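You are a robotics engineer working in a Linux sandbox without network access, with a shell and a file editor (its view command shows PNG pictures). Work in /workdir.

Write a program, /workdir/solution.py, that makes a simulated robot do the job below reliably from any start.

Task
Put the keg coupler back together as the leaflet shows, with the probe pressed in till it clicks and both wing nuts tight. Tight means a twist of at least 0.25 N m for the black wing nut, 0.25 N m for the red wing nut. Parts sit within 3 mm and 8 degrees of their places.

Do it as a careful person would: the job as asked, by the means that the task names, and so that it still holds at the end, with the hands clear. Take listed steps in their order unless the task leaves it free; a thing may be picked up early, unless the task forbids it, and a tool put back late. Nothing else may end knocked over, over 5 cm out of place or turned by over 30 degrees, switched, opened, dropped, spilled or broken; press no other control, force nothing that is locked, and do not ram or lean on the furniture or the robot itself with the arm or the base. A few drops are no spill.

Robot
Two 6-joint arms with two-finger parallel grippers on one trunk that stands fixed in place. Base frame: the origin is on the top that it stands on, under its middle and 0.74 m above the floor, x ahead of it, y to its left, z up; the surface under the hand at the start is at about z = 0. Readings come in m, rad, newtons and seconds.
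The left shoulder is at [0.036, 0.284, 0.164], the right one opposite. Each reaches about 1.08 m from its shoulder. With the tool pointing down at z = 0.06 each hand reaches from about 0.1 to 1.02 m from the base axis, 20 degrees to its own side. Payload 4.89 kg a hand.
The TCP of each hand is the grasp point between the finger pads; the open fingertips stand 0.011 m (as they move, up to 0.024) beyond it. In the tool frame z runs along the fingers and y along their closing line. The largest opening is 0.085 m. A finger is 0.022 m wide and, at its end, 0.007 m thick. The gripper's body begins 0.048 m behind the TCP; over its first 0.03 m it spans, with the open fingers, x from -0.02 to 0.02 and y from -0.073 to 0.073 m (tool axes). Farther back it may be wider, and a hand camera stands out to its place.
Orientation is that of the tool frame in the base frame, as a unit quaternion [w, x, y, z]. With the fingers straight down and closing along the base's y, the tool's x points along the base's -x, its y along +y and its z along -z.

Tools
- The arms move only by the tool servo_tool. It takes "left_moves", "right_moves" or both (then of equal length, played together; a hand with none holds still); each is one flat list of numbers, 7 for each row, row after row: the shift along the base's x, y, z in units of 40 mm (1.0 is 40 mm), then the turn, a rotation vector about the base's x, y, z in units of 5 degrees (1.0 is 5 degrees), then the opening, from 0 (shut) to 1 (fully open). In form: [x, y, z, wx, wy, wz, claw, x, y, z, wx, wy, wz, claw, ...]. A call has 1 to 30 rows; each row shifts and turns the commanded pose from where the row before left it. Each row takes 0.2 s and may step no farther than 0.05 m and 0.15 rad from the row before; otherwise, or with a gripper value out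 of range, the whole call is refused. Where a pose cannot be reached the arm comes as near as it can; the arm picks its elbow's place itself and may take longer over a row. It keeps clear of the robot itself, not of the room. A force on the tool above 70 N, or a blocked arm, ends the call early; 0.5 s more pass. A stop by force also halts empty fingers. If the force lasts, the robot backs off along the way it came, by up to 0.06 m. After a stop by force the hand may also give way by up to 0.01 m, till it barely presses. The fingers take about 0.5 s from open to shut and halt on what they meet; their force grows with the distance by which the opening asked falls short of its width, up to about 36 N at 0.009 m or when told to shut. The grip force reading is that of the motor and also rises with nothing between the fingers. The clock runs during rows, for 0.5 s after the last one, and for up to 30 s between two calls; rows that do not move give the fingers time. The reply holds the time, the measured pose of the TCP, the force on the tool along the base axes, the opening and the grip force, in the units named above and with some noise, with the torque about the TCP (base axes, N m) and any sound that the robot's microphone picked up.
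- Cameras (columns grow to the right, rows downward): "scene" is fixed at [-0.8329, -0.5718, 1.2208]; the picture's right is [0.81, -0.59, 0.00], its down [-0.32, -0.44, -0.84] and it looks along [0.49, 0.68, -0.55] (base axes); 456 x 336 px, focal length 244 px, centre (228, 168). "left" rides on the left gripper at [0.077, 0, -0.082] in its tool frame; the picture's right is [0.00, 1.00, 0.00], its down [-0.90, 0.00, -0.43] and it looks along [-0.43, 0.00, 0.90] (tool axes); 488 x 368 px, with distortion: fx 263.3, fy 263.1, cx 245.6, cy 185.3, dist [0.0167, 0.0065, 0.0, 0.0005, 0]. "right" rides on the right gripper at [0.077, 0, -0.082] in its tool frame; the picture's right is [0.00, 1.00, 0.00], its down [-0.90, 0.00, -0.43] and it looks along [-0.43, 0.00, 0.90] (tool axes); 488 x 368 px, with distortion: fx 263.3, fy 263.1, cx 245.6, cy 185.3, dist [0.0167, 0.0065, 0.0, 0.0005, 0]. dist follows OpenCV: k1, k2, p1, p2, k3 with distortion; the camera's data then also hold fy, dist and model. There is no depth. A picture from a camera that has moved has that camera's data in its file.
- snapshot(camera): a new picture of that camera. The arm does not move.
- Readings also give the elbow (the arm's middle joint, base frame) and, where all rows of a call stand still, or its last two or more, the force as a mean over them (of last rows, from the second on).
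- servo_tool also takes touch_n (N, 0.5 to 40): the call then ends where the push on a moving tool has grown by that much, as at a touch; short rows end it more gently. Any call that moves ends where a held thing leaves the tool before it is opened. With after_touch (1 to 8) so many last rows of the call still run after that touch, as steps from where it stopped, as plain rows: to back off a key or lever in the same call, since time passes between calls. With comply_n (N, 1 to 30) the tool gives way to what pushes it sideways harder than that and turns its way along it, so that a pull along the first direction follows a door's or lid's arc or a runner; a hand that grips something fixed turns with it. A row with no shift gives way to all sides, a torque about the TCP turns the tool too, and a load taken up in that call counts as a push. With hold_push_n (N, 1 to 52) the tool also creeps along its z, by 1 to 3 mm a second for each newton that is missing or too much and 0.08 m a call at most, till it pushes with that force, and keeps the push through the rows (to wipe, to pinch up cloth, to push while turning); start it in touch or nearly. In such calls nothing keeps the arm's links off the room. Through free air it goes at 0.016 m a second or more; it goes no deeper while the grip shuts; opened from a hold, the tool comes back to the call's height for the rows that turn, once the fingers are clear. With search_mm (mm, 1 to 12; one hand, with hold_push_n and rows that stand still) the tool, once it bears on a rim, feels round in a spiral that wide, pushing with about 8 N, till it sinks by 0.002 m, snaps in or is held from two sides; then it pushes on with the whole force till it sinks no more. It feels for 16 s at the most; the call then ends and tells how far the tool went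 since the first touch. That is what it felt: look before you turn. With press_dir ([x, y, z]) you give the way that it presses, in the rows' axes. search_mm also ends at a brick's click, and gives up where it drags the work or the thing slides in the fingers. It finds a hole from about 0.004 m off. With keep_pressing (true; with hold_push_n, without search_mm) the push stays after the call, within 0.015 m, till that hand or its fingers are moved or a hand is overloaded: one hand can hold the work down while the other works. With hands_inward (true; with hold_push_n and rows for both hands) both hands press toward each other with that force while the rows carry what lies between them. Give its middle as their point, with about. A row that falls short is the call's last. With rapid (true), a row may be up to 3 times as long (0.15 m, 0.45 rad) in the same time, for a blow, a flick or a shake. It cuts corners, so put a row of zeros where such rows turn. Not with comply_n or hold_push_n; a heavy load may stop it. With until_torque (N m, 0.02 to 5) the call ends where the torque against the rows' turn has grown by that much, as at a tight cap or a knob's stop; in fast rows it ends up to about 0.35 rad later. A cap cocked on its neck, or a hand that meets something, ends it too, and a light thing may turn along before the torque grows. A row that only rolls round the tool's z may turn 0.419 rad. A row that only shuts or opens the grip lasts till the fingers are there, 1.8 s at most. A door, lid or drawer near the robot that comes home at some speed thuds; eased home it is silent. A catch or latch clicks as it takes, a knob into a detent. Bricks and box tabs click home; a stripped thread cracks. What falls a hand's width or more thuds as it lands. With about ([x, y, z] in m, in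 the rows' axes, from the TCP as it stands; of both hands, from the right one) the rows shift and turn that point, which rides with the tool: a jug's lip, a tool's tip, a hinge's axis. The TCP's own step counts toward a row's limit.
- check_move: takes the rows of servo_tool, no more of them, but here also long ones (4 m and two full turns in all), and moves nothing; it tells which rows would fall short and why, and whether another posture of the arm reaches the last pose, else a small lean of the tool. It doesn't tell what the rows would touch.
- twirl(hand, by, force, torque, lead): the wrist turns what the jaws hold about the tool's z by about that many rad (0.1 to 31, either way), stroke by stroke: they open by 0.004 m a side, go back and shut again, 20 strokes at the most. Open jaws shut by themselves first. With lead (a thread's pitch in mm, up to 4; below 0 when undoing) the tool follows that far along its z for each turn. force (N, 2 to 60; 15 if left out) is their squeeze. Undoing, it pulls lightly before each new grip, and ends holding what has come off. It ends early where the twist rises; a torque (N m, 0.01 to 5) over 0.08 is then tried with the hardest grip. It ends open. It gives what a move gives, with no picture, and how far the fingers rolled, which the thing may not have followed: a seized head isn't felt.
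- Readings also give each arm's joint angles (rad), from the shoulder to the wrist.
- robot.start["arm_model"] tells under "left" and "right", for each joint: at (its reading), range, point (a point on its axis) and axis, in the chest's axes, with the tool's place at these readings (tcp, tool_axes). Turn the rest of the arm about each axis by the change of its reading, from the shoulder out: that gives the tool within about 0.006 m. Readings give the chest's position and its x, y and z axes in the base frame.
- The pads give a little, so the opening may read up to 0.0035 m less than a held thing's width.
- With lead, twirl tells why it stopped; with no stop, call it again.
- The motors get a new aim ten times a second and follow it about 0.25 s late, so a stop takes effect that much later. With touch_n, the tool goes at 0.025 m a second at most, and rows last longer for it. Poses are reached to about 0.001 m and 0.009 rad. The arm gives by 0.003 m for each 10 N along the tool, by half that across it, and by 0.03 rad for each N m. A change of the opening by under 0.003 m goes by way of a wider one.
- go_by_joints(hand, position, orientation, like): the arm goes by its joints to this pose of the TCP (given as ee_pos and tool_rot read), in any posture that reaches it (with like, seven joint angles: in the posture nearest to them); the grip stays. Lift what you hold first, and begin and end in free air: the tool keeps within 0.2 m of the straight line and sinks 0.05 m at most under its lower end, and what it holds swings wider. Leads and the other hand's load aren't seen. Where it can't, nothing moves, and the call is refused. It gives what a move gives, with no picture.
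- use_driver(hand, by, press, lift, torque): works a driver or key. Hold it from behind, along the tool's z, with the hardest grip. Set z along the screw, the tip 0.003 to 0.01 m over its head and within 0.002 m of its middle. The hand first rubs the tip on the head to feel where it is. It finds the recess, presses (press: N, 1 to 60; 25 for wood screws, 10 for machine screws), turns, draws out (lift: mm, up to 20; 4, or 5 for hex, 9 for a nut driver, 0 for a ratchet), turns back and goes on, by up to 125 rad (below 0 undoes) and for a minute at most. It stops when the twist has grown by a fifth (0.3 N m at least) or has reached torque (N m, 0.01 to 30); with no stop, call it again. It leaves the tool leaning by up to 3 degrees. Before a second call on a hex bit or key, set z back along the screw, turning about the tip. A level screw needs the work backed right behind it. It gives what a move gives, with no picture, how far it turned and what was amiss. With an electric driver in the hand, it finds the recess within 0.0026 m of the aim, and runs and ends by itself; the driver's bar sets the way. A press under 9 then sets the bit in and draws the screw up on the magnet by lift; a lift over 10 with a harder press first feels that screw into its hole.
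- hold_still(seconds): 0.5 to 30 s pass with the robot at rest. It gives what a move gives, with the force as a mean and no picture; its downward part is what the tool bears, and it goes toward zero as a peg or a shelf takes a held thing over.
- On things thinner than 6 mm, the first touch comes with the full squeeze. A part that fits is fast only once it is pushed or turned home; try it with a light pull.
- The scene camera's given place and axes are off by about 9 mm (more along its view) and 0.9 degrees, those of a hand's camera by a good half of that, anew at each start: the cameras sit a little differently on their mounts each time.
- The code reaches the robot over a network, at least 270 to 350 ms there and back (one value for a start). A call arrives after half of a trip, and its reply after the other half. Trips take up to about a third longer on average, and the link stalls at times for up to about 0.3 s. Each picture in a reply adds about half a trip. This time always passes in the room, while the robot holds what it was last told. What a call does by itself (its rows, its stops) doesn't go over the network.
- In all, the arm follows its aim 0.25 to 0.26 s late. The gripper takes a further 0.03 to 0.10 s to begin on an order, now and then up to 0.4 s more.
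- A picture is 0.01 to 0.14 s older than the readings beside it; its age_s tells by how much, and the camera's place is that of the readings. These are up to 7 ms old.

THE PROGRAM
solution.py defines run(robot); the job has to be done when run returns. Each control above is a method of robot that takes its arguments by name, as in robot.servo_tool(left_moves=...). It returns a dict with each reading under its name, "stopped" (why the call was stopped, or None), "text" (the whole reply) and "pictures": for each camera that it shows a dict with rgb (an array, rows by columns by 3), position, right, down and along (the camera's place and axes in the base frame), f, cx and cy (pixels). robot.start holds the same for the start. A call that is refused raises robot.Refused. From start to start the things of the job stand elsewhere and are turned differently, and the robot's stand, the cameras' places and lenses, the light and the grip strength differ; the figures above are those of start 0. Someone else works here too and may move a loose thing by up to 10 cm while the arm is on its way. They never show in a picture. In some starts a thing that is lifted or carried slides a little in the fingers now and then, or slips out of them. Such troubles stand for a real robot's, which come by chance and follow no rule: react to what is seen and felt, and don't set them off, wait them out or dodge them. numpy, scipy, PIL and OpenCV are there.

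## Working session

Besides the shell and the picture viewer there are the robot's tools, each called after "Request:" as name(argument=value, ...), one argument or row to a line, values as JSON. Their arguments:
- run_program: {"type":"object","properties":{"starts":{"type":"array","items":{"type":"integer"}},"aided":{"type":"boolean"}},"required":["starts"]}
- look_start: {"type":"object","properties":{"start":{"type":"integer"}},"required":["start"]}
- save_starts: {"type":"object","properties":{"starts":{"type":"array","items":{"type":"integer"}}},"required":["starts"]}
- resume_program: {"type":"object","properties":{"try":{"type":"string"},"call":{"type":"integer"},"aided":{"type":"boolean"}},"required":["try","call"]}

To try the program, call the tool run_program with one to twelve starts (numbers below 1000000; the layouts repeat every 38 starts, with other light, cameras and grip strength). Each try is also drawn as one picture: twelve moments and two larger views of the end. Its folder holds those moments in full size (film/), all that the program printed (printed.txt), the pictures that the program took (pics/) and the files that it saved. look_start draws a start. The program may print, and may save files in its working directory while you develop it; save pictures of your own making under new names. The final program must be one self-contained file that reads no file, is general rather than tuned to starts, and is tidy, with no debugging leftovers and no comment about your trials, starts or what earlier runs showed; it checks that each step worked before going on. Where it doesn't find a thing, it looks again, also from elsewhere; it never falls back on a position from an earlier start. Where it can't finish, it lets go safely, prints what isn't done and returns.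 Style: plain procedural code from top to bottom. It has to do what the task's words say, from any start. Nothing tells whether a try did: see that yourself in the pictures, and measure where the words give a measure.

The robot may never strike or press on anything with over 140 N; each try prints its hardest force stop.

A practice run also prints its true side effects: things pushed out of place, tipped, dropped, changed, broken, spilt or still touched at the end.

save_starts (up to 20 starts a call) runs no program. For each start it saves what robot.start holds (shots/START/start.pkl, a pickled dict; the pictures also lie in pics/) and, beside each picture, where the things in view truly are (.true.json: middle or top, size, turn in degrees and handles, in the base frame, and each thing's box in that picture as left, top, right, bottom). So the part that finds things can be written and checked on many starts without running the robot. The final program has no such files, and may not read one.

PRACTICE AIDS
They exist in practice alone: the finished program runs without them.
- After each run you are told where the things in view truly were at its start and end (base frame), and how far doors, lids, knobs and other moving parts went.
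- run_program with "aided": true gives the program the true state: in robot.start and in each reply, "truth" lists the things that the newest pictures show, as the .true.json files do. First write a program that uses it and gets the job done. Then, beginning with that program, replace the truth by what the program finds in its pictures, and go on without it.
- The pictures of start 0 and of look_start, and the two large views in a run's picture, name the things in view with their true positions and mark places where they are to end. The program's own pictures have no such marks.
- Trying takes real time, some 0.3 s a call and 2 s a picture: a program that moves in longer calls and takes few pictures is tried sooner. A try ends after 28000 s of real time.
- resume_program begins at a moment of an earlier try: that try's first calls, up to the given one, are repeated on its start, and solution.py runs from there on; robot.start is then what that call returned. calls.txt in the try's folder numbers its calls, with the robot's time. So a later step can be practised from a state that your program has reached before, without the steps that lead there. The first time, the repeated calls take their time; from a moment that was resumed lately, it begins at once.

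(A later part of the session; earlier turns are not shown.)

```bash
cd /workdir && cat b.sh && wc -l src/*.py dev/*.py && cat src/a_geometry.py
```

```text
#!/bin/bash
cd /workdir; cat src/[a-z]_*.py dev/hook.py "$@" > solution.py && python -c "import solution"
   230 src/a_geometry.py
   456 src/b_vision.py
   263 src/c_motion.py
   521 src/d_assembly.py
    39 dev/ba.py
    64 dev/base.py
    13 dev/cam.py
    16 dev/crop.py
    19 dev/e1.py
    18 dev/e2.py
    25 dev/e3.py
    28 dev/e4.py
    25 dev/e5.py
    21 dev/e6.py
    17 dev/e7.py
    10 dev/e8.py
    71 dev/hook.py
    39 dev/lib.py
    44 dev/m.py
    16 dev/mont.py
    15 dev/ortho.py
    30 dev/ov.py
    15 dev/show.py
    82 dev/stfit.py
    10 dev/t1.py
    12 dev/t10.py
    11 dev/t11.py
    13 dev/t12.py
    11 dev/t13.py
    15 dev/t14.py
    21 dev/t15.py
    22 dev/t16.py
    46 dev/t17.py
    10 dev/t18.py
     6 dev/t19.py
    12 dev/t2.py
    12 dev/t20.py
    12 dev/t21.py
     9 dev/t3.py
     8 dev/t4.py
    28 dev/t5.py
    19 dev/t6.py
    10 dev/t7.py
     5 dev/t8.py
     9 dev/t9.py
    18 dev/x1.py
  2396 total
"""Put the keg coupler back together as its leaflet shows.

Lengths are in mm and angles in degrees. Poses are 4 x 4 matrices in the coupler's frame: its origin lies on the
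table under the main bore, y points to the gas port and z up. Each arm finds that frame with its own camera.
"""
import heapq
import itertools
from functools import lru_cache

import cv2
import numpy as np
from numpy.linalg import inv, norm
from scipy.spatial import ConvexHull
from scipy.spatial.transform import Rotation


# ---------------------------------------------------------------- poses and convex shapes

def frame(place=(0, 0, 0), turn=(0, 0, 0)):
    """The pose with this origin and this rotation vector."""
    pose = np.eye(4)
    pose[:3, :3] = Rotation.from_rotvec(turn, degrees=True).as_matrix()
    pose[:3, 3] = place
    return pose


def spin(angle):
    return frame(turn=(0, 0, angle))


def raised(pose, height):
    return frame((0, 0, height)) @ pose


def placed(pose, place):
    """The same orientation at another place."""
    pose = pose.copy()
    pose[:3, 3] = place
    return pose


def apply(pose, points):
    return np.asarray(points) @ pose[:3, :3].T + pose[:3, 3]


def turn_between(first, second):
    return Rotation.from_matrix(second[:3, :3] @ first[:3, :3].T).as_rotvec(degrees=True)


def tilt_of(pose):
    return np.degrees(np.arccos(np.clip(pose[2, 2], -1, 1)))


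def heading_of(pose):
    return np.degrees(np.arctan2(pose[1, 0], pose[0, 0]))


def along_edge(start, end, spacing):
    count = int(np.ceil(norm(end - start) / spacing))
    return start + np.outer((np.arange(count) + 0.5) / count, end - start)


def piece(corners, spacing=3.0):
    """A convex shape: its planes, and points on its edges with the edge's way and the normals of its two faces."""
    corners = np.array(corners, float)
    hull = ConvexHull(corners)
    normals = hull.equations[:, :3]
    edges = []
    for face, neighbours in enumerate(hull.neighbors):
        for k, other in enumerate(neighbours):
            if face < other and normals[face] @ normals[other] < 0.9999:
                start, end = corners[np.delete(hull.simplices[face], k)]
                way = (end - start) / norm(end - start)
                edges += [(point, way, normals[face], normals[other]) for point in along_edge(start, end, spacing)]
    edges = np.array(edges)
    corners = corners[hull.vertices]
    middle = (corners.min(0) + corners.max(0)) / 2
    return dict(planes=np.unique(hull.equations.round(5), axis=0), edges=edges, corners=corners,
                points=np.vstack([corners, edges[:, 0]]), middle=middle, radius=norm(corners - middle, axis=1).max())


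def box(xs, ys, zs, spacing=3.0):
    return piece(list(itertools.product(xs, ys, zs)), spacing)


def circle(radius, z, x=0, y=0, count=24):
    angles = np.arange(count) * 2 * np.pi / count
    radius = radius * 2 / (1 + np.cos(np.pi / count))
    return np.c_[x + radius * np.cos(angles), y + radius * np.sin(angles), np.full(count, z)]


def rectangle(xs, ys, z):
    return np.array([(xs[0], ys[0], z), (xs[1], ys[0], z), (xs[1], ys[1], z), (xs[0], ys[1], z)], float)


def lathe(profile, x=0, y=0, spacing=3.0):
    """A round piece from its (radius, height) pairs."""
    return piece(np.vstack([circle(radius, z, x, y) for radius, z in profile]), spacing)


def prism(xs, section, spacing=3.0):
    """A piece with this (y, z) section between two values of x."""
    return piece([(x, y, z) for x in xs for y, z in section], spacing)


def marks(loops, spacing=3.0):
    """Points and ways along closed lines that can be seen on a surface."""
    rows = [(point, (end - start) / norm(end - start))
            for loop in loops for start, end in zip(loop, np.roll(loop, -1, axis=0))
            for point in along_edge(start, end, spacing)]
    return np.array(rows).reshape(-1, 2, 3)


def outside(shape, points):
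    """How far the points lie outside a piece, at least."""
    return (points @ shape['planes'][:, :3].T + shape['planes'][:, 3]).max(1)


def gap(pieces, pose, bodies, enough):
    """The clearance between pieces at a pose and some (pieces, pose) bodies, counted up to `enough`."""
    middles = np.array([shape['middle'] for shape in pieces])
    radii = np.array([shape['radius'] for shape in pieces])
    least = enough
    for others, other_pose in bodies:
        there = inv(other_pose) @ pose
        back, near = inv(there), apply(there, middles)
        for other in others:
            for k in np.flatnonzero(outside(other, near) - radii < least):
                least = min(least, outside(other, apply(there, pieces[k]['points'])).min(),
                            outside(pieces[k], apply(back, other['points'])).min())
                if least < 0:
                    return least
    return least


def hidden(points, eye, bodies):
    """Which of the points the bodies hide from an eye."""
    result = np.zeros(len(points), bool)
    for pieces, pose in bodies:
        local = inv(pose)
        start = apply(local, eye)
        rays = apply(local, points) - start
        lengths = norm(rays, axis=1)
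        for shape in pieces:
            offset = shape['middle'] - start
            near = np.flatnonzero(offset @ offset - (rays @ offset / lengths) ** 2 < shape['radius'] ** 2)
            height = shape['planes'][:, :3] @ start + shape['planes'][:, 3] + 0.1
            slope = rays[near] @ shape['planes'][:, :3].T + 1e-9
            enter = np.where(slope < 0, -height / slope, 0).max(1, initial=0)
            leave = np.where(slope > 0, -height / slope, 1).min(1, initial=1)
            result[near] |= enter < leave
    return result


# ---------------------------------------------------------------- the coupler, its parts and the hand

GAS_PORT = 72.0
GAS_TOP = 81.5
BODY_TOP = 91.0
PROBE_TOP = 125.8

FLOORS = [((-50, 50), (-69.5, 100), 5), ((-22, 22), (152, 267), 20), ((-22, 22), (-355, -145), 20)]
BLOCK_HOLES = [(187, 3.6), (233, 5.4), (-181, 10.5), (-230, 3.9), (-275, 7.2), (-320, 3.6)]
LABEL = ((-38, -22.2), (55, 88.8))
TABLE = [box((-900, 900), (-900, 900), (-30, 0), spacing=900)]
STANDS = [box(xs, ys, (0, top)) for xs, ys, top in FLOORS]
BODY = [lathe([(34, 5), (33, 24), (21, 36)]),
        lathe([(21, 30), (21, BODY_TOP)]),
        prism((-7, 7), [(15, 40), (15, 54), (GAS_PORT, 54), (GAS_PORT, 40)]),
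        lathe([(14, 36), (14, 64)], y=GAS_PORT),
        lathe([(12, 64), (12, GAS_TOP)], y=GAS_PORT),
        box((14.5, 19), (-36, 17), (88, 101)),
        box((-19, -14.5), (-36, 17), (88, 101)),
        box((-19, 19), (-38, -26), (82, 101)),
        prism((-11, 11), [(-36, 95), (-40, 80), (-112, 48), (-118, 61)])]
STATION = dict(pieces=[], marks=marks(
    [rectangle(xs, ys, top) for xs, ys, top in FLOORS] + [rectangle(*LABEL, 5.2)]
    + [circle(radius, 20, y=y, count=16) for y, radius in BLOCK_HOLES]
    + [circle(12, GAS_TOP, y=GAS_PORT), circle(5.7, GAS_TOP, y=GAS_PORT), circle(10.5, BODY_TOP)], spacing=5))

WING = [(16, 3), (29, 10), (29, 24), (16, 19)]
NUT = dict(pieces=[lathe([(17, 0), (17, 19)])]
           + [piece([(side * x, y, z) for x, z in WING for y in (-2.5, 2.5)]) for side in (1, -1)],
           marks=marks([circle(6.2, 19), circle(12.5, 0)]))
PARTS = {
    'probe': dict(pieces=[lathe([(10, 0), (10, 45)]),
                          piece(np.clip(np.vstack([circle(18, z, count=48) for z in (45, 52.5)]),
                                        (-99, -13, 0), (99, 13, 99))),
                          lathe([(12.2, 52.5), (12.2, 80)])],
                  marks=marks([circle(7.6, 80)])),
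    'ball': dict(pieces=[lathe([(6 * np.sin(a), 6 - 6 * np.cos(a)) for a in np.linspace(0.15, np.pi - 0.15, 11)])],
                 marks=marks([])),
    'retainer': dict(pieces=[lathe([(6.7, 0), (6.7, 11)]), lathe([(10.5, 11), (10.5, 15)])],
                     marks=marks([circle(3.6, 15)])),
    'tailpiece': dict(pieces=[lathe([(3.2, 0), (3.2, 3.5)]), lathe([(10.5, 3.5), (10.5, 6.5)]),
                              lathe([(5.2, 6.5), (5.2, 34), (4.3, 37)])],
                      marks=marks([circle(3.2, 37)])),
    'valve': dict(pieces=[lathe([(3.3, 0), (4.9, 8), (4.9, 16)]), lathe([(10.5, 16), (10.5, 21)])],
                  marks=marks([circle(3.5, 21)])),
    'black nut': NUT,
    'red nut': NUT,
}

DOWN = frame(turn=(0, 180, 0))
CAMERA = frame((77, 0, -82), (0, -25.5, 0)) @ spin(90)
PALM = [box((-21, 21), (-38, 38), (-90, -48), spacing=6), lathe([(39, -80), (39, -200)], spacing=8),
        lathe([(45, -170), (70, -200), (70, -300)], spacing=20),
        box((-58, -30), (-19, 19), (-118, -78), spacing=6), box((30, 102), (-24, 24), (-122, -78), spacing=6)]
# The mast between the robot's arms, in the base frame.
MAST = [lathe([(49, 0), (49, 40)], spacing=6), box((-35, 35), (-32, 32), (40, 80), spacing=6),
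        box((-70, 72), (-27, 27), (80, 102), spacing=6), lathe([(15, 100), (15, 700)], spacing=12)]


def fingertip(width):
    """How far the fingertips stand beyond the tool's point at this opening."""
    return np.sqrt(57.5 ** 2 - (width / 2 - 5.7) ** 2) - 33


@lru_cache(maxsize=None)
def fingers(*widths):
    """The room that both fingers take as they go through these openings."""
    def sections(width):
        face, tip = width / 2, fingertip(width)
        knuckle = [(face + 32, tip - 45), (face + 32, tip - 56), (face + 2, tip - 46)]
        return [[(face, tip), (face + 7.5, tip), (face + 13, tip - 6), (face + 13, tip - 38), (face, tip - 38)],
                [(face + 13, tip - 30), (face + 2, tip - 38)] + knuckle,
                [(64 + width / 10, -66 - width / 4), (64 + width / 10, -92), (10, -85)] + knuckle,
                [(face + 14, tip - 46), (face + 8, tip - 38), (face + 1, tip - 44), (7, -85), (25, -90)]]
    return [prism((-half, half), [(side * y, z) for width in widths for y, z in sections(width)[k]])
            for side in (1, -1) for k, half in enumerate((11, 14, 15, 20))]
```

```bash
cd /workdir && cat src/b_vision.py
```

```text
# ---------------------------------------------------------------- what is known of the arms and the room

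HANDS = ('left', 'right')
HERE = np.eye(4)
OPEN = 85.0

# The coupler's pose in the robot's base frame.
coupler = np.eye(4)
# For each hand: its camera's pose on it (mount), its commanded pose in the base frame (aim), its commanded opening,
# what it holds (load), the table's colour in its camera and its latest readings.
arms = {hand: {} for hand in HANDS}
# Bodies that stay where they are, by name.
fixtures = {}
# The parts as last seen, each with kind, pose and whether it is fitted.
parts = []


class Mishap(Exception):
    """A step did not go as it should."""


class NoWay(Mishap):
    """A hand cannot get to where it should."""


class Lost(Mishap):
    """A part cannot be found."""


def body_of(part):
    return PARTS[part['kind']]['pieces'], part['pose']


def middle_of(kind, pose):
    top = max(shape['corners'][:, 2].max() for shape in PARTS[kind]['pieces'])
    return apply(pose, (0, 0, top / 2))


def loose(kind=None):
    return [part for part in parts if not part['fitted'] and kind in (None, part['kind'])]


def forget(part):
    parts[:] = [other for other in parts if other is not part]


def obstacles(but=None):
    return list(fixtures.values()) + [body_of(part) for part in parts if part is not but]


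def screens(but=None):
    """The bodies that may hide a part."""
    return [(STANDS + BODY, HERE), (TABLE, HERE)] + [body_of(part) for part in parts if part['fitted'] and part is not but]


def floor_under(points):
    height = np.zeros(len(points))
    for xs, ys, top in FLOORS:
        height[(points[:, 0] > xs[0]) & (points[:, 0] < xs[1]) & (points[:, 1] > ys[0]) & (points[:, 1] < ys[1])] = top
    return height


def dropped(kind, pose):
    """The pose moved up or down till the part bears on the table, the plate or the block under its middle."""
    points = apply(pose, np.vstack([shape['corners'] for shape in PARTS[kind]['pieces']]))
    return raised(pose, floor_under(middle_of(kind, pose)[None])[0] - points[:, 2].min())


# ---------------------------------------------------------------- pictures

# Colours, from logarithms of a pixel's ratios to the table's colour: hue and chroma lie round neutral grey.
COLOURS = {
    'retainer': dict(hue=(100, 155), chroma=(0.3, 9)),
    'red nut': dict(hue=(-40, 15), chroma=(0.45, 9)),
    'valve': dict(hue=(-76, -41), chroma=(0.38, 9)),
    'tailpiece': dict(hue=(-97, -66), chroma=(0.42, 9)),
    'black nut': dict(warmth=(-0.07, 0.3), chroma=(-9, 0.8), light=(-9, -0.1)),
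    'probe': dict(chroma=(-9, 0.17)),
    'ball': dict(chroma=(-9, 0.17), light=(0.0, 9)),
    'block': dict(warmth=(-9, -0.15), blueness=(-0.05, 0.3)),
    'paper': dict(warmth=(-0.05, 0.2), blueness=(-0.35, 0.05), light=(0.25, 9)),
}
SOFTNESS = dict(hue=8, chroma=0.1, warmth=0.08, blueness=0.08, light=0.2)


def note(reply):
    """Keep the readings of a reply."""
    for hand in HANDS:
        w, x, y, z = reply[hand + '_tool_rot']
        reading = frame(1000 * np.array(reply[hand + '_ee_pos']), Rotation.from_quat((x, y, z, w)).as_rotvec(degrees=True))
        arms[hand].update(reading=reading, width=1000 * reply[hand + '_width'],
                          force=np.array(reply[hand + '_wrist_force']), twist=reply[hand + '_ft_torque'][2])


def vivid(rgb):
    """A picture in which edges in the shade and between colours stand out as well."""
    image = 100 * np.log(rgb + 25)
    return 2.5 * image - 1.5 * image.mean(2, keepdims=True)


def take_picture(robot, hand):
    note(robot.hold_still(seconds=0.5))
    picture = robot.snapshot(camera=hand)['pictures'][hand]
    rgb = picture['rgb'].astype(np.float32)
    return dict(hand=hand, rgb=rgb, vivid=vivid(rgb), reading=arms[hand]['reading'],
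                width=round(arms[hand]['width']), focal=(picture['f'], picture.get('fy', picture['f'])),
                centre=(picture['cx'], picture['cy']), dist=picture.get('dist', np.zeros(5)))


def tool_of(shot):
    return inv(coupler) @ shot['reading']


def camera_of(shot):
    return tool_of(shot) @ arms[shot['hand']]['mount']


def project(shot, points, camera=None):
    local = apply(inv(camera_of(shot) if camera is None else camera), np.atleast_2d(points))
    a, b = (local[:, :2] / np.maximum(local[:, 2:], 5)).T
    k1, k2, p1, p2, k3 = shot['dist']
    r2 = np.minimum(a * a + b * b, 2)
    scale = 1 + r2 * (k1 + r2 * (k2 + r2 * k3))
    bent = np.c_[a * scale + 2 * p1 * a * b + p2 * (r2 + 2 * a * a), b * scale + p1 * (r2 + 2 * b * b) + 2 * p2 * a * b]
    return bent * shot['focal'] + shot['centre']


def sample(image, pixels, way=cv2.INTER_LINEAR):
    """The image's values at a grid of pixels; zero beyond its border."""
    return cv2.remap(image, pixels.astype(np.float32), None, way)


def cover(shot, bodies):
    """The pixels that these bodies cover."""
    mask = np.zeros(shot['rgb'].shape[:2], np.uint8)
    for pieces, pose in bodies:
        for shape in pieces:
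            corners = np.clip(project(shot, apply(pose, shape['corners'])), -4000, 4000)
            cv2.fillConvexPoly(mask, cv2.convexHull(np.round(corners * 8).astype(np.int32)), 1, shift=3)
    return mask


def likeness(shot, colour):
    """How well each pixel has this colour, from 0 to 1."""
    if colour not in shot:
        ratio = np.log((cv2.GaussianBlur(shot['rgb'], (0, 0), 0.6) + 8) / (arms[shot['hand']]['table'] + 8))
        light = ratio[..., 1]
        warmth, blueness = ratio[..., 0] - light - 0.18, ratio[..., 2] - light - 0.22
        traits = dict(light=light, warmth=warmth, blueness=blueness, chroma=np.hypot(warmth, blueness),
                      hue=np.degrees(np.arctan2(blueness, warmth)))
        shares = [np.minimum(traits[name] - low, high - traits[name]) / SOFTNESS[name] + 0.5
                  for name, (low, high) in COLOURS[colour].items()]
        shot[colour] = np.clip(np.min(shares, axis=0), 0, 1).astype(np.float32)
    return shot[colour]


def lines_of(shot):
    """For each pixel the way across an edge there, as a vector at twice its angle, of length up to 1."""
    if 'lines' not in shot:
        image = cv2.GaussianBlur(shot['vivid'], (0, 0), 0.7)
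        across, down = (cv2.Sobel(image, cv2.CV_32F, *order, scale=1 / 8) for order in ((1, 0), (0, 1)))
        doubled = np.dstack([(across ** 2 - down ** 2).sum(2), 2 * (across * down).sum(2)])
        power = norm(doubled, axis=2) + 1e-6
        ridge = np.maximum(np.sqrt(power) - cv2.GaussianBlur(np.sqrt(power), (0, 0), 1.5), 0)
        shot['lines'] = doubled * (ridge / (ridge + 1.5) / power)[..., None]
    return shot['lines']


def floor_grid(middle, reach, step):
    xs, ys = (np.arange(-r, r + step / 2, step) + m for m, r in zip(middle, reach))
    return np.dstack([*np.meshgrid(xs, ys, indexing='ij'), np.zeros((len(xs), len(ys)))])


def mosaic(shots, colour, grid, bodies=()):
    """How well the points of a grid show a colour, over the pictures in which fingers and bodies don't cover them."""
    total, weight = 0, 0.3
    for shot in shots:
        pixels = project(shot, grid.reshape(-1, 3)).reshape(*grid.shape[:2], 2)
        mask = cover(shot, [(fingers(shot['width']), tool_of(shot)), *bodies])
        seen = sample(1 - cv2.dilate(mask, np.ones((3, 3))).astype(np.float32), pixels)
        total, weight = total + seen * sample(likeness(shot, colour), pixels), weight + seen
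    return total / weight


# ---------------------------------------------------------------- fitting a model to pictures

def edge_points(model, pose, shot, bodies, camera=None):
    """The model's edge points that a picture shows: in the model's frame, as pixels, and the normals there."""
    camera = camera_of(shot) if camera is None else camera
    eye = apply(inv(pose), camera[:3, 3])
    rows = [model['marks']]
    for shape in model['pieces']:
        point, _, one, two = shape['edges'].transpose(1, 0, 2)
        facing = [((eye - point) * normal).sum(1) > 0 for normal in (one, two)]
        rows.append(shape['edges'][(facing[0] != facing[1]) | (facing[0] & ((one * two).sum(1) < 0.6)), :2])
    points, ways = np.vstack(rows).transpose(1, 0, 2)
    rays = (points - eye) / norm(points - eye, axis=1, keepdims=True)
    pixels = project(shot, apply(pose, points), camera)
    keep = (abs((rays * ways).sum(1)) < 0.93) & (pixels > 4).all(1) & (pixels < np.array(shot['rgb'].shape[1::-1]) - 5).all(1)
    keep[keep] = ~hidden(apply(pose, points[keep]), camera[:3, 3],
                         [(model['pieces'], pose), (fingers(shot['width']), tool_of(shot)), *bodies])
    along = project(shot, apply(pose, points + 0.1 * ways), camera)[keep] - pixels[keep]
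    return points[keep], pixels[keep], along[:, ::-1] * (-1, 1) / norm(along, axis=1, keepdims=True)


def find_edges(shot, pixels, normals, reach):
    """How far along each normal the likeliest edge lies, and how much it counts."""
    steps = np.arange(-reach - 1, reach + 1.01, 0.5)
    lines = pixels[:, None] + steps[:, None] * normals[:, None]
    sideways = normals[:, None, ::-1] * (-1, 1)
    profile = sum(sample(shot['vivid'], lines + shift * sideways, cv2.INTER_CUBIC) for shift in (-0.7, 0, 0.7)) / 3
    slope = norm(profile[:, 2:] - profile[:, :-2], axis=2)
    before, inner, after = slope[:, :-2], slope[:, 1:-1], slope[:, 2:]
    peaks = np.sqrt(inner) * (inner >= before) * (inner >= after) * np.exp(-0.7 * (steps[2:-2] / reach) ** 2)
    best = np.arange(len(peaks)), peaks.argmax(1)
    fine = (before - after)[best] / np.minimum(2 * (before + after - 2 * inner)[best], -1e-6)
    return steps[2:-2][best[1]] + np.clip(fine, -0.5, 0.5) / 2, np.clip((peaks[best] - 1.3) / 2.5, 0, 1)


def refine(model, shots, poses_at, spreads, reaches, bodies):
    """The numbers x for which the (model, camera) poses that poses_at(x, shot) gives fit the pictures' edges best.

    Each number is expected within its spread of zero; the edges are sought within each of the reaches in turn."""
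    x = np.zeros(len(spreads))
    prior = 1 / np.square(spreads)
    for reach in reaches:
        slopes, offsets, weights = [np.zeros((0, len(x)))], [[]], [[]]
        for shot in shots:
            pose, camera = poses_at(x, shot)
            points, pixels, normals = edge_points(model, pose, shot, bodies, camera)
            if len(points) > 5:
                nudged = [poses_at(x + 0.01 * unit, shot) for unit in np.eye(len(x))]
                slopes.append(np.array([((project(shot, apply(pose, points), camera) - pixels) * normals).sum(1) / 0.01
                                        for pose, camera in nudged]).T)
                offset, weight = find_edges(shot, pixels, normals, reach)
                offsets.append(offset)
                weights.append(weight)
        slopes, offsets, weights = map(np.concatenate, (slopes, offsets, weights))
        step = np.zeros(len(x))
        for scale in np.geomspace(reach, max(reach / 5, 0.35), 6):
            trust = weights / (1 + ((offsets - slopes @ step) / scale) ** 2)
            step = np.linalg.solve(slopes.T * trust @ slopes + np.diag(prior), slopes.T * trust @ offsets - prior * x)
        x = x + step
    return x


def agreement(model, pose, shots, bodies, colour=None, shifts=np.zeros((1, 3))):
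    """How well the pictures show the model's edges, and its colour within and around them, at some shifts of a pose."""
    total, weight = np.zeros((3, len(shifts))), 10
    for shot in shots:
        _, pixels, normals = edge_points(model, pose, shot, bodies)
        if len(pixels) > 5:
            slides = (project(shot, pose[:3, 3] + shifts) - project(shot, pose[:3, 3]))[:, None]
            doubled = np.c_[normals[:, 0] ** 2 - normals[:, 1] ** 2, 2 * normals.prod(1)]
            total[0] += np.max([(sample(lines_of(shot), pixels + side * normals + slides) * doubled).sum(2)
                                for side in (-0.6, 0, 0.6)], axis=0).sum(1)
            if colour:
                sides = np.vstack([pixels + side * normals for side in (-3.5, -1.5, 2.5, 4.5)])
                within = sample(cover(shot, [(model['pieces'], pose)]), sides[None], cv2.INTER_NEAREST)[0] > 0
                shares = np.c_[within / max(within.sum(), 1), ~within / max((~within).sum(), 1)]
                total[1:] += (sample(likeness(shot, colour), sides + slides) @ shares).T * len(pixels)
            weight += len(pixels)
    return total / weight


def proof(kind, pose, shots, bodies):
    """How well the pictures bear out a part at this pose."""
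    edges, within, _ = agreement(PARTS[kind], pose, shots, bodies, kind)[:, 0]
    return edges * min(1, within / (0.4 if pose[2, 3] < 40 else 0.1))


def settle(kind, pose, shots, bodies, spreads, reaches=(3, 2, 1.5), axes=HERE):
    """The part's pose, fitted by shifts and turns about its middle along these axes, and how well it then agrees."""
    pivot = placed(axes, middle_of(kind, pose))

    def pose_at(x):
        return pivot @ frame(x[:3], x[3:]) @ inv(pivot) @ pose

    cameras = {id(shot): camera_of(shot) for shot in shots}
    pose = pose_at(refine(PARTS[kind], shots, lambda x, shot: (pose_at(x), cameras[id(shot)]), spreads, reaches, bodies))
    return pose, proof(kind, pose, shots, bodies)


# ---------------------------------------------------------------- finding the coupler, the leaflet and the parts

# The ways in which each part can rest: its tilt, and its turn about its own axis.
RESTS = {
    'probe': [(0, 0), (180, 0), (90, 90), (84, 0), (100, 0)],
    'ball': [(0, 0)],
    'retainer': [(0, 0), (180, 0), (71, 0)],
    'tailpiece': [(0, 0), (26, 0), (101, 0)],
    'valve': [(0, 0), (180, 0), (68, 0)],
    'black nut': [(0, 0), (180, 0), (90, 60), (90, 120)],
    'red nut': [(0, 0), (180, 0), (90, 60), (90, 120)],
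}
ROUND = ('ball', 'retainer', 'tailpiece', 'valve')
# The heights at which each part's colour shows best from above, and the radius of that patch.
PATCHES = {'probe': ((68, 14), 11), 'ball': ((6,), 5), 'retainer': ((11,), 9), 'tailpiece': ((9,), 9),
           'valve': ((15,), 9), 'black nut': ((14,), 15), 'red nut': ((14,), 15)}
# The proof at which a part counts as seen, and at which nothing better is sought.
SEEN, SURE = 0.42, 0.58


def find_station(shots):
    """The coupler's rough pose in the robot's base frame, from the two blocks beside it."""
    step = 4
    grid = floor_grid((280, 0), (500, 700), step) + (0, 0, 20)
    blue = mosaic(shots, 'block', grid)
    around = floor_grid((0, 0), (380, 380), step).reshape(-1, 3)
    side = round(len(around) ** 0.5)
    best = (-1, None)
    for angle in range(-180, 180, 2):
        blocks = (floor_under(apply(spin(-angle), around)) > 10).reshape(side, side).astype(np.float32)
        pattern = (blocks - cv2.GaussianBlur(blocks, (0, 0), 4)) / blocks.sum()
        _, score, _, (column, row) = cv2.minMaxLoc(cv2.matchTemplate(blue, pattern, cv2.TM_CCORR))
        if score > best[0]:
            best = (score, placed(spin(angle), grid[row + side // 2, column + side // 2] * (1, 1, 0)))
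    if best[0] < 0.1:
        raise Mishap('the coupler is not in sight')
    return best[1]


def calibrate(shots, reaches):
    """Fit the coupler's pose and both cameras' mounts to the pictures; gives how well the worse camera agrees."""
    def station_at(x):
        return coupler @ frame((x[0], x[1], 0), (0, 0, x[2]))

    def mount_at(x, hand):
        error = x[3:9] if hand == 'left' else x[9:]
        return arms[hand]['mount'] @ frame(error[:3], error[3:])

    x = refine(STATION, shots, lambda x, shot: (HERE, inv(station_at(x)) @ shot['reading'] @ mount_at(x, shot['hand'])),
               (5, 5, 2) + (3, 3, 6, 0.4, 0.4, 0.4) * 2, reaches, screens())
    coupler[:] = station_at(x)
    for hand in HANDS:
        arms[hand]['mount'] = mount_at(x, hand)
    return min(agreement(STATION, HERE, [shot for shot in shots if shot['hand'] == hand], screens())[0, 0] for hand in HANDS)


def find_leaflet(shots):
    """The standing leaflet as a body, from the line in which its near page meets the table."""
    step = 3
    grid = floor_grid((250, 0), (170, 480), step)
    paper = mosaic(shots, 'paper', grid, [(BODY, HERE)]) > 0.5
    paper = cv2.morphologyEx(paper.astype(np.uint8), cv2.MORPH_CLOSE, np.ones((3, 3)))
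    _, labels, stats, _ = cv2.connectedComponentsWithStats(cv2.morphologyEx(paper, cv2.MORPH_OPEN, np.ones((3, 3))))
    if len(stats) < 2 or stats[1:, cv2.CC_STAT_AREA].max() < 500:
        raise Mishap('the leaflet is not in sight')
    paper = labels == 1 + stats[1:, cv2.CC_STAT_AREA].argmax()
    columns = np.flatnonzero(paper.any(0))
    foot = grid[paper.argmax(0)[columns], columns]
    lines = []
    for angle in np.arange(-30, 30, 0.5):
        local = apply(spin(-angle), foot)
        for front in np.unique(np.round(local[:, 0] / step) * step):
            lines.append((np.sum(abs(local[:, 0] - front) < step), angle, front))
    _, angle, front = max(lines)
    local = apply(spin(-angle), foot)
    ends = local[abs(local[:, 0] - front) < 2 * step, 1]
    middle, half = (ends.min() + ends.max()) / 2, 215 + max(0, 420 - np.ptp(ends)) / 2
    tent = piece([(x, y, z) for x, z in ((-4, 0), (92, 268), (104, 268), (200, 0)) for y in (-half, half)], spacing=6)
    return [tent], spin(angle) @ frame((front, middle, 0))


def sightings(kind, shots, middle, reach):
    """The places in this area that show the part's colour, the clearest first."""
    step = 2.5
    grid = floor_grid(middle, reach, step)
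    floor = floor_under(grid.reshape(-1, 3)).reshape(grid.shape[:2])
    heights, radius = PATCHES[kind]
    label = [piece(np.vstack([rectangle(*LABEL, z) for z in (5, 5.5)]), spacing=50)] if kind == 'red nut' else []
    bodies = [(BODY + label, HERE)] + [body_of(part) for part in parts if part['fitted']]
    free = outside(fixtures['leaflet'][0][0], apply(inv(fixtures['leaflet'][1]), grid.reshape(-1, 3) + (0, 0, 9))) > 5
    found = []
    for height in heights:
        grid[..., 2] = floor + height
        shown = mosaic(shots, kind, grid, bodies)
        patch = cv2.GaussianBlur(shown, (0, 0), 0.6 * radius / step) - cv2.GaussianBlur(shown, (0, 0), 1.8 * radius / step)
        peaks = (patch == cv2.dilate(patch, np.ones((11, 11)))) & (patch > 0.07) & free.reshape(patch.shape)
        found += list(zip(patch[peaks], grid[peaks]))
    return [place for _, place in sorted(found, key=lambda row: -row[0])]


def level(kind, pose):
    """The same pose of a round part, turned about its axis so that its y lies level."""
    if kind not in ROUND:
        return pose
    heading = np.degrees(np.arctan2(pose[1, 2], pose[0, 2])) if 1 < tilt_of(pose) < 179 else 0
    return placed(spin(heading) @ frame(turn=(0, tilt_of(pose), 0)), pose[:3, 3])


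def centred(kind, pose, place):
    return frame(place - middle_of(kind, pose)) @ pose


def best_shots(place, shots):
    """The three pictures that show most of a place, and from nearest."""
    around = place + np.vstack([circle(10, z, count=6) for z in (-4, 4)])

    def worth(shot):
        eye = camera_of(shot)[:3, 3]
        seen = (abs(project(shot, around) - shot['centre']) < np.array(shot['centre']) - 12).all(1)
        if seen.any():
            seen &= ~hidden(around, eye, screens() + [(fingers(shot['width']), tool_of(shot))])
        return seen.mean() ** 2 / norm(eye - place)

    return sorted(shots, key=worth, reverse=True)[:3]


def slid(kind, pose, place, shots):
    """How well a part that is turned like this agrees at best near a place, and its pose there."""
    shifts = floor_grid((0, 0), (12, 12), 1.5).reshape(-1, 3)
    pose = dropped(kind, centred(kind, pose, place))
    scores = (0.5, 0.5, -0.5) @ agreement(PARTS[kind], pose, shots, screens(), kind, shifts)
    return scores.max(), dropped(kind, frame(shifts[scores.argmax()]) @ pose)


def leeway(kind, pose):
    """How far the pose of a part at rest may be off along and about each axis."""
    rise, lean = (2, 6) if tilt_of(pose) > 1 else (0.05, 0.01)
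    return 4, 4, rise, lean, lean, 0.01 if kind == 'ball' else 10


def identify(kind, place, shots):
    """How well the pictures bear out a part of this kind near this place, and how it would lie there."""
    results = []
    for tilt, roll in RESTS[kind]:
        headings = range(0, 360, 10) if tilt % 180 else [0] if kind in ROUND else range(0, 180, 6)
        tries = [slid(kind, spin(heading) @ frame(turn=(0, tilt, 0)) @ spin(roll), place, shots) for heading in headings]
        for _, pose in sorted(tries, key=lambda row: -row[0])[:2]:
            pose, score = settle(kind, pose, shots, screens(), leeway(kind, pose), (4, 3, 2, 1.5))
            results.append((score * (0.97 if tilt else 1), level(kind, pose)))
        if max(score for score, _ in results) > SURE:
            break
    return max(results, key=lambda row: row[0])


def find_parts(shots, wanted, middle, reach, dismissed):
    """Add the loose parts in this area to those known, of the wanted kinds and no more of each than are wanted."""
    candidates = []
    for kind in dict.fromkeys(wanted):
        known = [spot for other, spot in dismissed if other == kind] + [middle_of(part['kind'], part['pose']) for part in loose()]
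        places = [(place, best_shots(place, shots)) for place in sightings(kind, shots, middle, reach)[:40]
                  if all(norm((place - spot)[:2]) > 12 for spot in known)]
        order = np.argsort([-slid(kind, HERE, *place)[0] - 0.3 / (1 + rank) for rank, place in enumerate(places)])
        for number in order[:wanted.count(kind) + 2]:
            candidates.append((*identify(kind, *places[number]), kind))
            if sum(row[0] > SURE and row[2] == kind for row in candidates) >= wanted.count(kind):
                break
    wanted = list(wanted)
    for score, pose, kind in sorted(candidates, key=lambda row: -row[0]):
        if score > SEEN and kind in wanted and gap(PARTS[kind]['pieces'], pose, map(body_of, parts), 0) > -3:
            parts.append(dict(kind=kind, pose=pose, fitted=False, score=score))
            wanted.remove(kind)
```

```bash
cd /workdir && cat src/c_motion.py
```

```text
# ---------------------------------------------------------------- moving

# The gap that a hand keeps on its way.
HEADROOM = 12


def tool_pose(hand):
    return inv(coupler) @ arms[hand]['reading']


def aim_of(hand):
    return inv(coupler) @ arms[hand]['aim']


def pointing(yaw, pitch=0):
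    return spin(yaw) @ frame(turn=(0, pitch, 0)) @ DOWN


def numbers_of(pose):
    """A tool's pose as its place, its swing away from straight down and its yaw."""
    turn = Rotation.from_matrix((pose @ DOWN)[:3, :3])
    _, _, z, w = turn.as_quat(canonical=True)
    yaw = 2 * np.degrees(np.arctan2(z, w))
    swing = (turn * Rotation.from_rotvec((0, 0, -yaw), degrees=True)).as_rotvec(degrees=True)
    return np.r_[pose[:3, 3], swing[:2], yaw]


def between(first, second, shares):
    """Poses on the way between two; the yaw never goes round the back, where the wrist has its stop."""
    start, end = numbers_of(first), numbers_of(second)
    rows = [start + share * (end - start) for share in shares]
    return [frame(row[:3], (*row[3:5], 0)) @ pointing(row[5]) for row in rows]


def steps_for(first, second, length, angle):
    change = numbers_of(second) - numbers_of(first)
    return int(np.ceil(max(norm(change[:3]) / length, norm(change[3:]) / angle, 1)))


def evenly(first, second, length, angle):
    count = steps_for(first, second, length, angle)
    return between(first, second, np.arange(1, count + 1) / count)


def rows_of(hand, poses):
    """The flat list of rows that takes the hand from its aim through these poses."""
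    arm = arms[hand]
    poses = [arm['aim']] + [coupler @ pose for pose in poses]
    return [float(value) for first, second in zip(poses, poses[1:])
            for value in (*(second - first)[:3, 3] / 40, *turn_between(first, second) / 5, arm['opening'] / OPEN)]


def servo(robot, hand, poses, **options):
    """Play a row for each pose and two still ones, and keep track of where the hand is then told to be."""
    arm = arms[hand]
    start, goal = arm['aim'], coupler @ poses[-1]
    rows = rows_of(hand, poses + poses[-1:] * 2)
    text = ''
    for first in range(0, len(rows), 210):
        reply = robot.servo_tool(**{hand + '_moves': rows[first:first + 210]}, **options)
        text += reply['text']
        if reply['stopped']:
            break
    note(reply)
    way = (goal - start)[:3, 3]
    if reply['stopped'] and 'touch_n' in options and norm(way) > 0.1:
        arm['aim'] = placed(goal, start[:3, 3] + way * (way @ (arm['reading'] - start)[:3, 3]) / (way @ way))
    elif reply['stopped'] or 'hold_push_n' in options or norm((goal - arm['reading'])[:3, 3]) > 12:
        arm['aim'] = arm['reading']
    elif norm(arm['force']) < 2.5 and norm(way) > 3:
        arm['aim'] = between(goal, arm['reading'], [0.25])[0]
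    else:
        arm['aim'] = goal
    return dict(stopped=reply['stopped'], text=text)


def eased(first, second, pace):
    """Poses from one to the other that gather speed and slow down."""
    count = steps_for(first, second, pace, 8)
    speeds = np.convolve(np.ones(count), (0.4, 0.4, 0.2))
    return between(first, second, np.cumsum(speeds) / count)


def glide(robot, hand, *stops, pace=48):
    """Go through free air by these poses."""
    for _ in range(2):
        poses = [pose for leg in zip((aim_of(hand), *stops), stops) if steps_for(*leg, 0.1, 0.1) > 1
                 for pose in eased(*leg, pace)]
        stopped = poses and servo(robot, hand, poses)['stopped']
        if stopped:
            raise Mishap(f'the {hand} hand stopped: {stopped}')
        if steps_for(tool_pose(hand), stops[-1], 4, 2) == 1:
            return
        stops = stops[-1:]
    raise Mishap(f'the {hand} hand fell short')


def feel(robot, hand, goal, force, step=2):
    """Go slowly to a pose, or till the hand meets this force."""
    return servo(robot, hand, evenly(aim_of(hand), goal, step, 2), touch_n=force)


def roll(robot, hand, angle, step, **options):
    """Turn the hand about its own axis; the angle counts as seen from above."""
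    count = int(np.ceil(abs(angle) / step))
    return servo(robot, hand, [aim_of(hand) @ spin(-angle * k / count) for k in range(1, count + 1)], **options)


def set_opening(robot, hand, opening):
    arms[hand]['opening'] = float(np.clip(opening, 0, OPEN))
    servo(robot, hand, [aim_of(hand)])


def clearance(poses, bodies, enough, widths, load=None):
    """The least gap between a hand at these openings, with what it holds, and the bodies, over these poses."""
    pieces = fingers(*widths) + PALM
    for pose in poses:
        enough = gap(pieces, pose, bodies, enough)
        if load:
            enough = gap(PARTS[load['kind']]['pieces'], pose @ load['pose'], bodies, enough)
        if enough < 0:
            break
    return enough


def in_reach(robot, hand, stops):
    """Whether the arm can go through these poses from where it is."""
    legs = list(zip([aim_of(hand)] + stops, stops))
    counts = np.array([steps_for(*leg, 60, 20) for leg in legs])
    counts = np.minimum(counts, 1 + counts * (30 - len(legs)) // counts.sum())
    poses = [pose for leg, count in zip(legs, counts) for pose in between(*leg, np.arange(1, count + 1) / count)]
    try:
        return 'every row is in reach' in robot.check_move(**{hand + '_moves': rows_of(hand, poses)})['text']
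    except robot.Refused:
        return False


def way_to(robot, hand, goal, widths=None, load=None, then=()):
    """The stops of a way up, across and down to the goal and on, or None.

    It runs as low as clears all known things and any loose thing that may have been moved."""
    start = aim_of(hand)
    bodies = obstacles() + [(TABLE, frame((0, 0, 90)))]
    aside = apply(inv(coupler), (210, 200 if hand == 'left' else -200, 0))
    for corners in ([start, goal], [start, placed(start, aside), placed(goal, aside), goal]):
        for lift in range(0, 300, 25):
            over = [raised(pose, max(start[2, 3], goal[2, 3]) + lift - pose[2, 3]) for pose in corners]
            poses = over[:1] + [pose for leg in zip(over, over[1:]) for pose in evenly(*leg, 25, 12)]
            if clearance(poses, bodies, HEADROOM, widths or (round(arms[hand]['width']),), load) >= HEADROOM:
                if in_reach(robot, hand, over + [goal, *then]):
                    return over + [goal]
                break
    return None


def travel(robot, hand, goal):
    load = arms[hand]['load']
    way = way_to(robot, hand, goal, load=load)
    if not way:
        raise NoWay(f'no way is free for the {hand} hand')
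    glide(robot, hand, *way, pace=30 if load else 48)


def rest_pose(hand):
    return inv(coupler) @ placed(DOWN, (300, 440 if hand == 'left' else -440, 330))


def call_on(robot, hand):
    """Give this hand the room: the other one goes to its side."""
    other = HANDS[hand == 'left']
    if norm((aim_of(other) - rest_pose(other))[:3, 3]) > 20:
        travel(robot, other, rest_pose(other))


def best_first(options, extra_cost):
    """Yield (cost, option) pairs, cheapest first, working out extra costs only as needed; None rules an option out."""
    heap = [(cost, number, False, option) for number, (cost, option) in enumerate(options)]
    heapq.heapify(heap)
    while heap:
        cost, number, final, option = heapq.heappop(heap)
        if final:
            yield cost, option
        elif (extra := extra_cost(option)) is not None:
            heapq.heappush(heap, (cost + extra, number, True, option))


# ---------------------------------------------------------------- looking

STRAIGHT_DOWN = 25.5
# Overviews for the left hand, mirrored for the right: the point looked at in the base frame, yaw, pitch and distance.
FIRST_VIEWS = [(250, 300, 0, STRAIGHT_DOWN, 430), (420, 130, 0, 0, 480), (190, 80, 0, STRAIGHT_DOWN, 430)]


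def view_pose(target, yaw, pitch, distance):
    """The tool's pose at which its camera looks at the target from this far."""
    camera = pointing(yaw, pitch) @ CAMERA
    return placed(camera, np.array(target) - distance * camera[:3, 2]) @ inv(CAMERA)


def look_at(robot, hand, target, yaw, pitch, distance, earlier=(), but=None):
    """A picture of the target, from a free pose near the one asked that sees it and differs from earlier ones."""
    target = np.array(target, float)
    around = target + np.vstack([circle(8, 4, count=6), (0, 0, 0)])
    bodies = obstacles() + [(TABLE, frame((0, 0, 90)))]

    def extra_cost(pose):
        camera = pose @ CAMERA
        if (any(camera[:3, 2] @ camera_of(shot)[:3, 2] > 0.94 for shot in earlier)
                or clearance([pose, raised(pose, 50)], bodies, 14, (OPEN,)) < 14):
            return None
        return 10 * hidden(around, camera[:3, 3], obstacles(but)).mean()

    options = [(abs(new_yaw - yaw) / 60 + abs(new_pitch - pitch) / 20 + farther / 40,
                view_pose(target, new_yaw, new_pitch, distance + farther))
               for new_yaw in {yaw, *range(-150, 151, 30)} for new_pitch in {pitch, -15, 0, STRAIGHT_DOWN, 45}
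               for farther in (0, 25, 50, 100, 150)]
    for _, pose in itertools.islice(best_first(options, extra_cost), 25):
        if way := way_to(robot, hand, pose, (OPEN,)):
            arms[hand]['opening'] = OPEN
            glide(robot, hand, *way)
            return take_picture(robot, hand)
    raise NoWay(f'the {hand} hand has no view of the place')


def overview(robot, views):
    """Pictures of the whole table from high above, with both hands."""
    shots = []
    for hand, side in zip(HANDS, (1, -1)):
        call_on(robot, hand)
        arms[hand]['opening'] = OPEN
        for x, y, yaw, pitch, distance in views:
            pose = inv(coupler) @ view_pose((x, side * y, 0), side * yaw, pitch, distance)
            if way := way_to(robot, hand, pose):
                glide(robot, hand, *way)
                shots.append(take_picture(robot, hand))
    return shots


def get_bearings(robot):
    """Find the coupler and the leaflet and calibrate both cameras; gives the pictures taken."""
    note(robot.start)
    for hand in HANDS:
        arms[hand].update(aim=arms[hand]['reading'], mount=CAMERA, opening=OPEN, load=None)
        glide(robot, hand, raised(aim_of(hand), max(0, 380 - aim_of(hand)[2, 3])))
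    fixtures['table'] = (TABLE, HERE)
    shots = overview(robot, FIRST_VIEWS)
    for hand in HANDS:
        pixels = np.vstack([shot['rgb'][20:230, 60:-60].reshape(-1, 3) for shot in shots if shot['hand'] == hand])
        arms[hand]['table'] = np.median(pixels, axis=0)
    coupler[:] = find_station(shots)
    calibrate(shots, (8, 6, 4, 3, 2, 2))
    fixtures.update(station=(STANDS + BODY, HERE), leaflet=find_leaflet(shots), mast=(MAST, inv(coupler)))
    for hand, side in (('right', -1), ('left', 1)):
        call_on(robot, hand)
        for y, yaw, pitch, distance in ((-60, 60 * side, STRAIGHT_DOWN, 200), (0, 0, STRAIGHT_DOWN, 170),
                                        (0, 0, -5, 150), (40, -70 * side, 5, 170)):
            shots.append(look_at(robot, hand, (0, y, 105), yaw, pitch, distance))
            calibrate(shots, (8, 5, 3, 2))
    if calibrate(shots, (2, 1.5, 1.5)) < SEEN:
        raise Mishap('the pictures of the coupler do not agree')
    return shots
```

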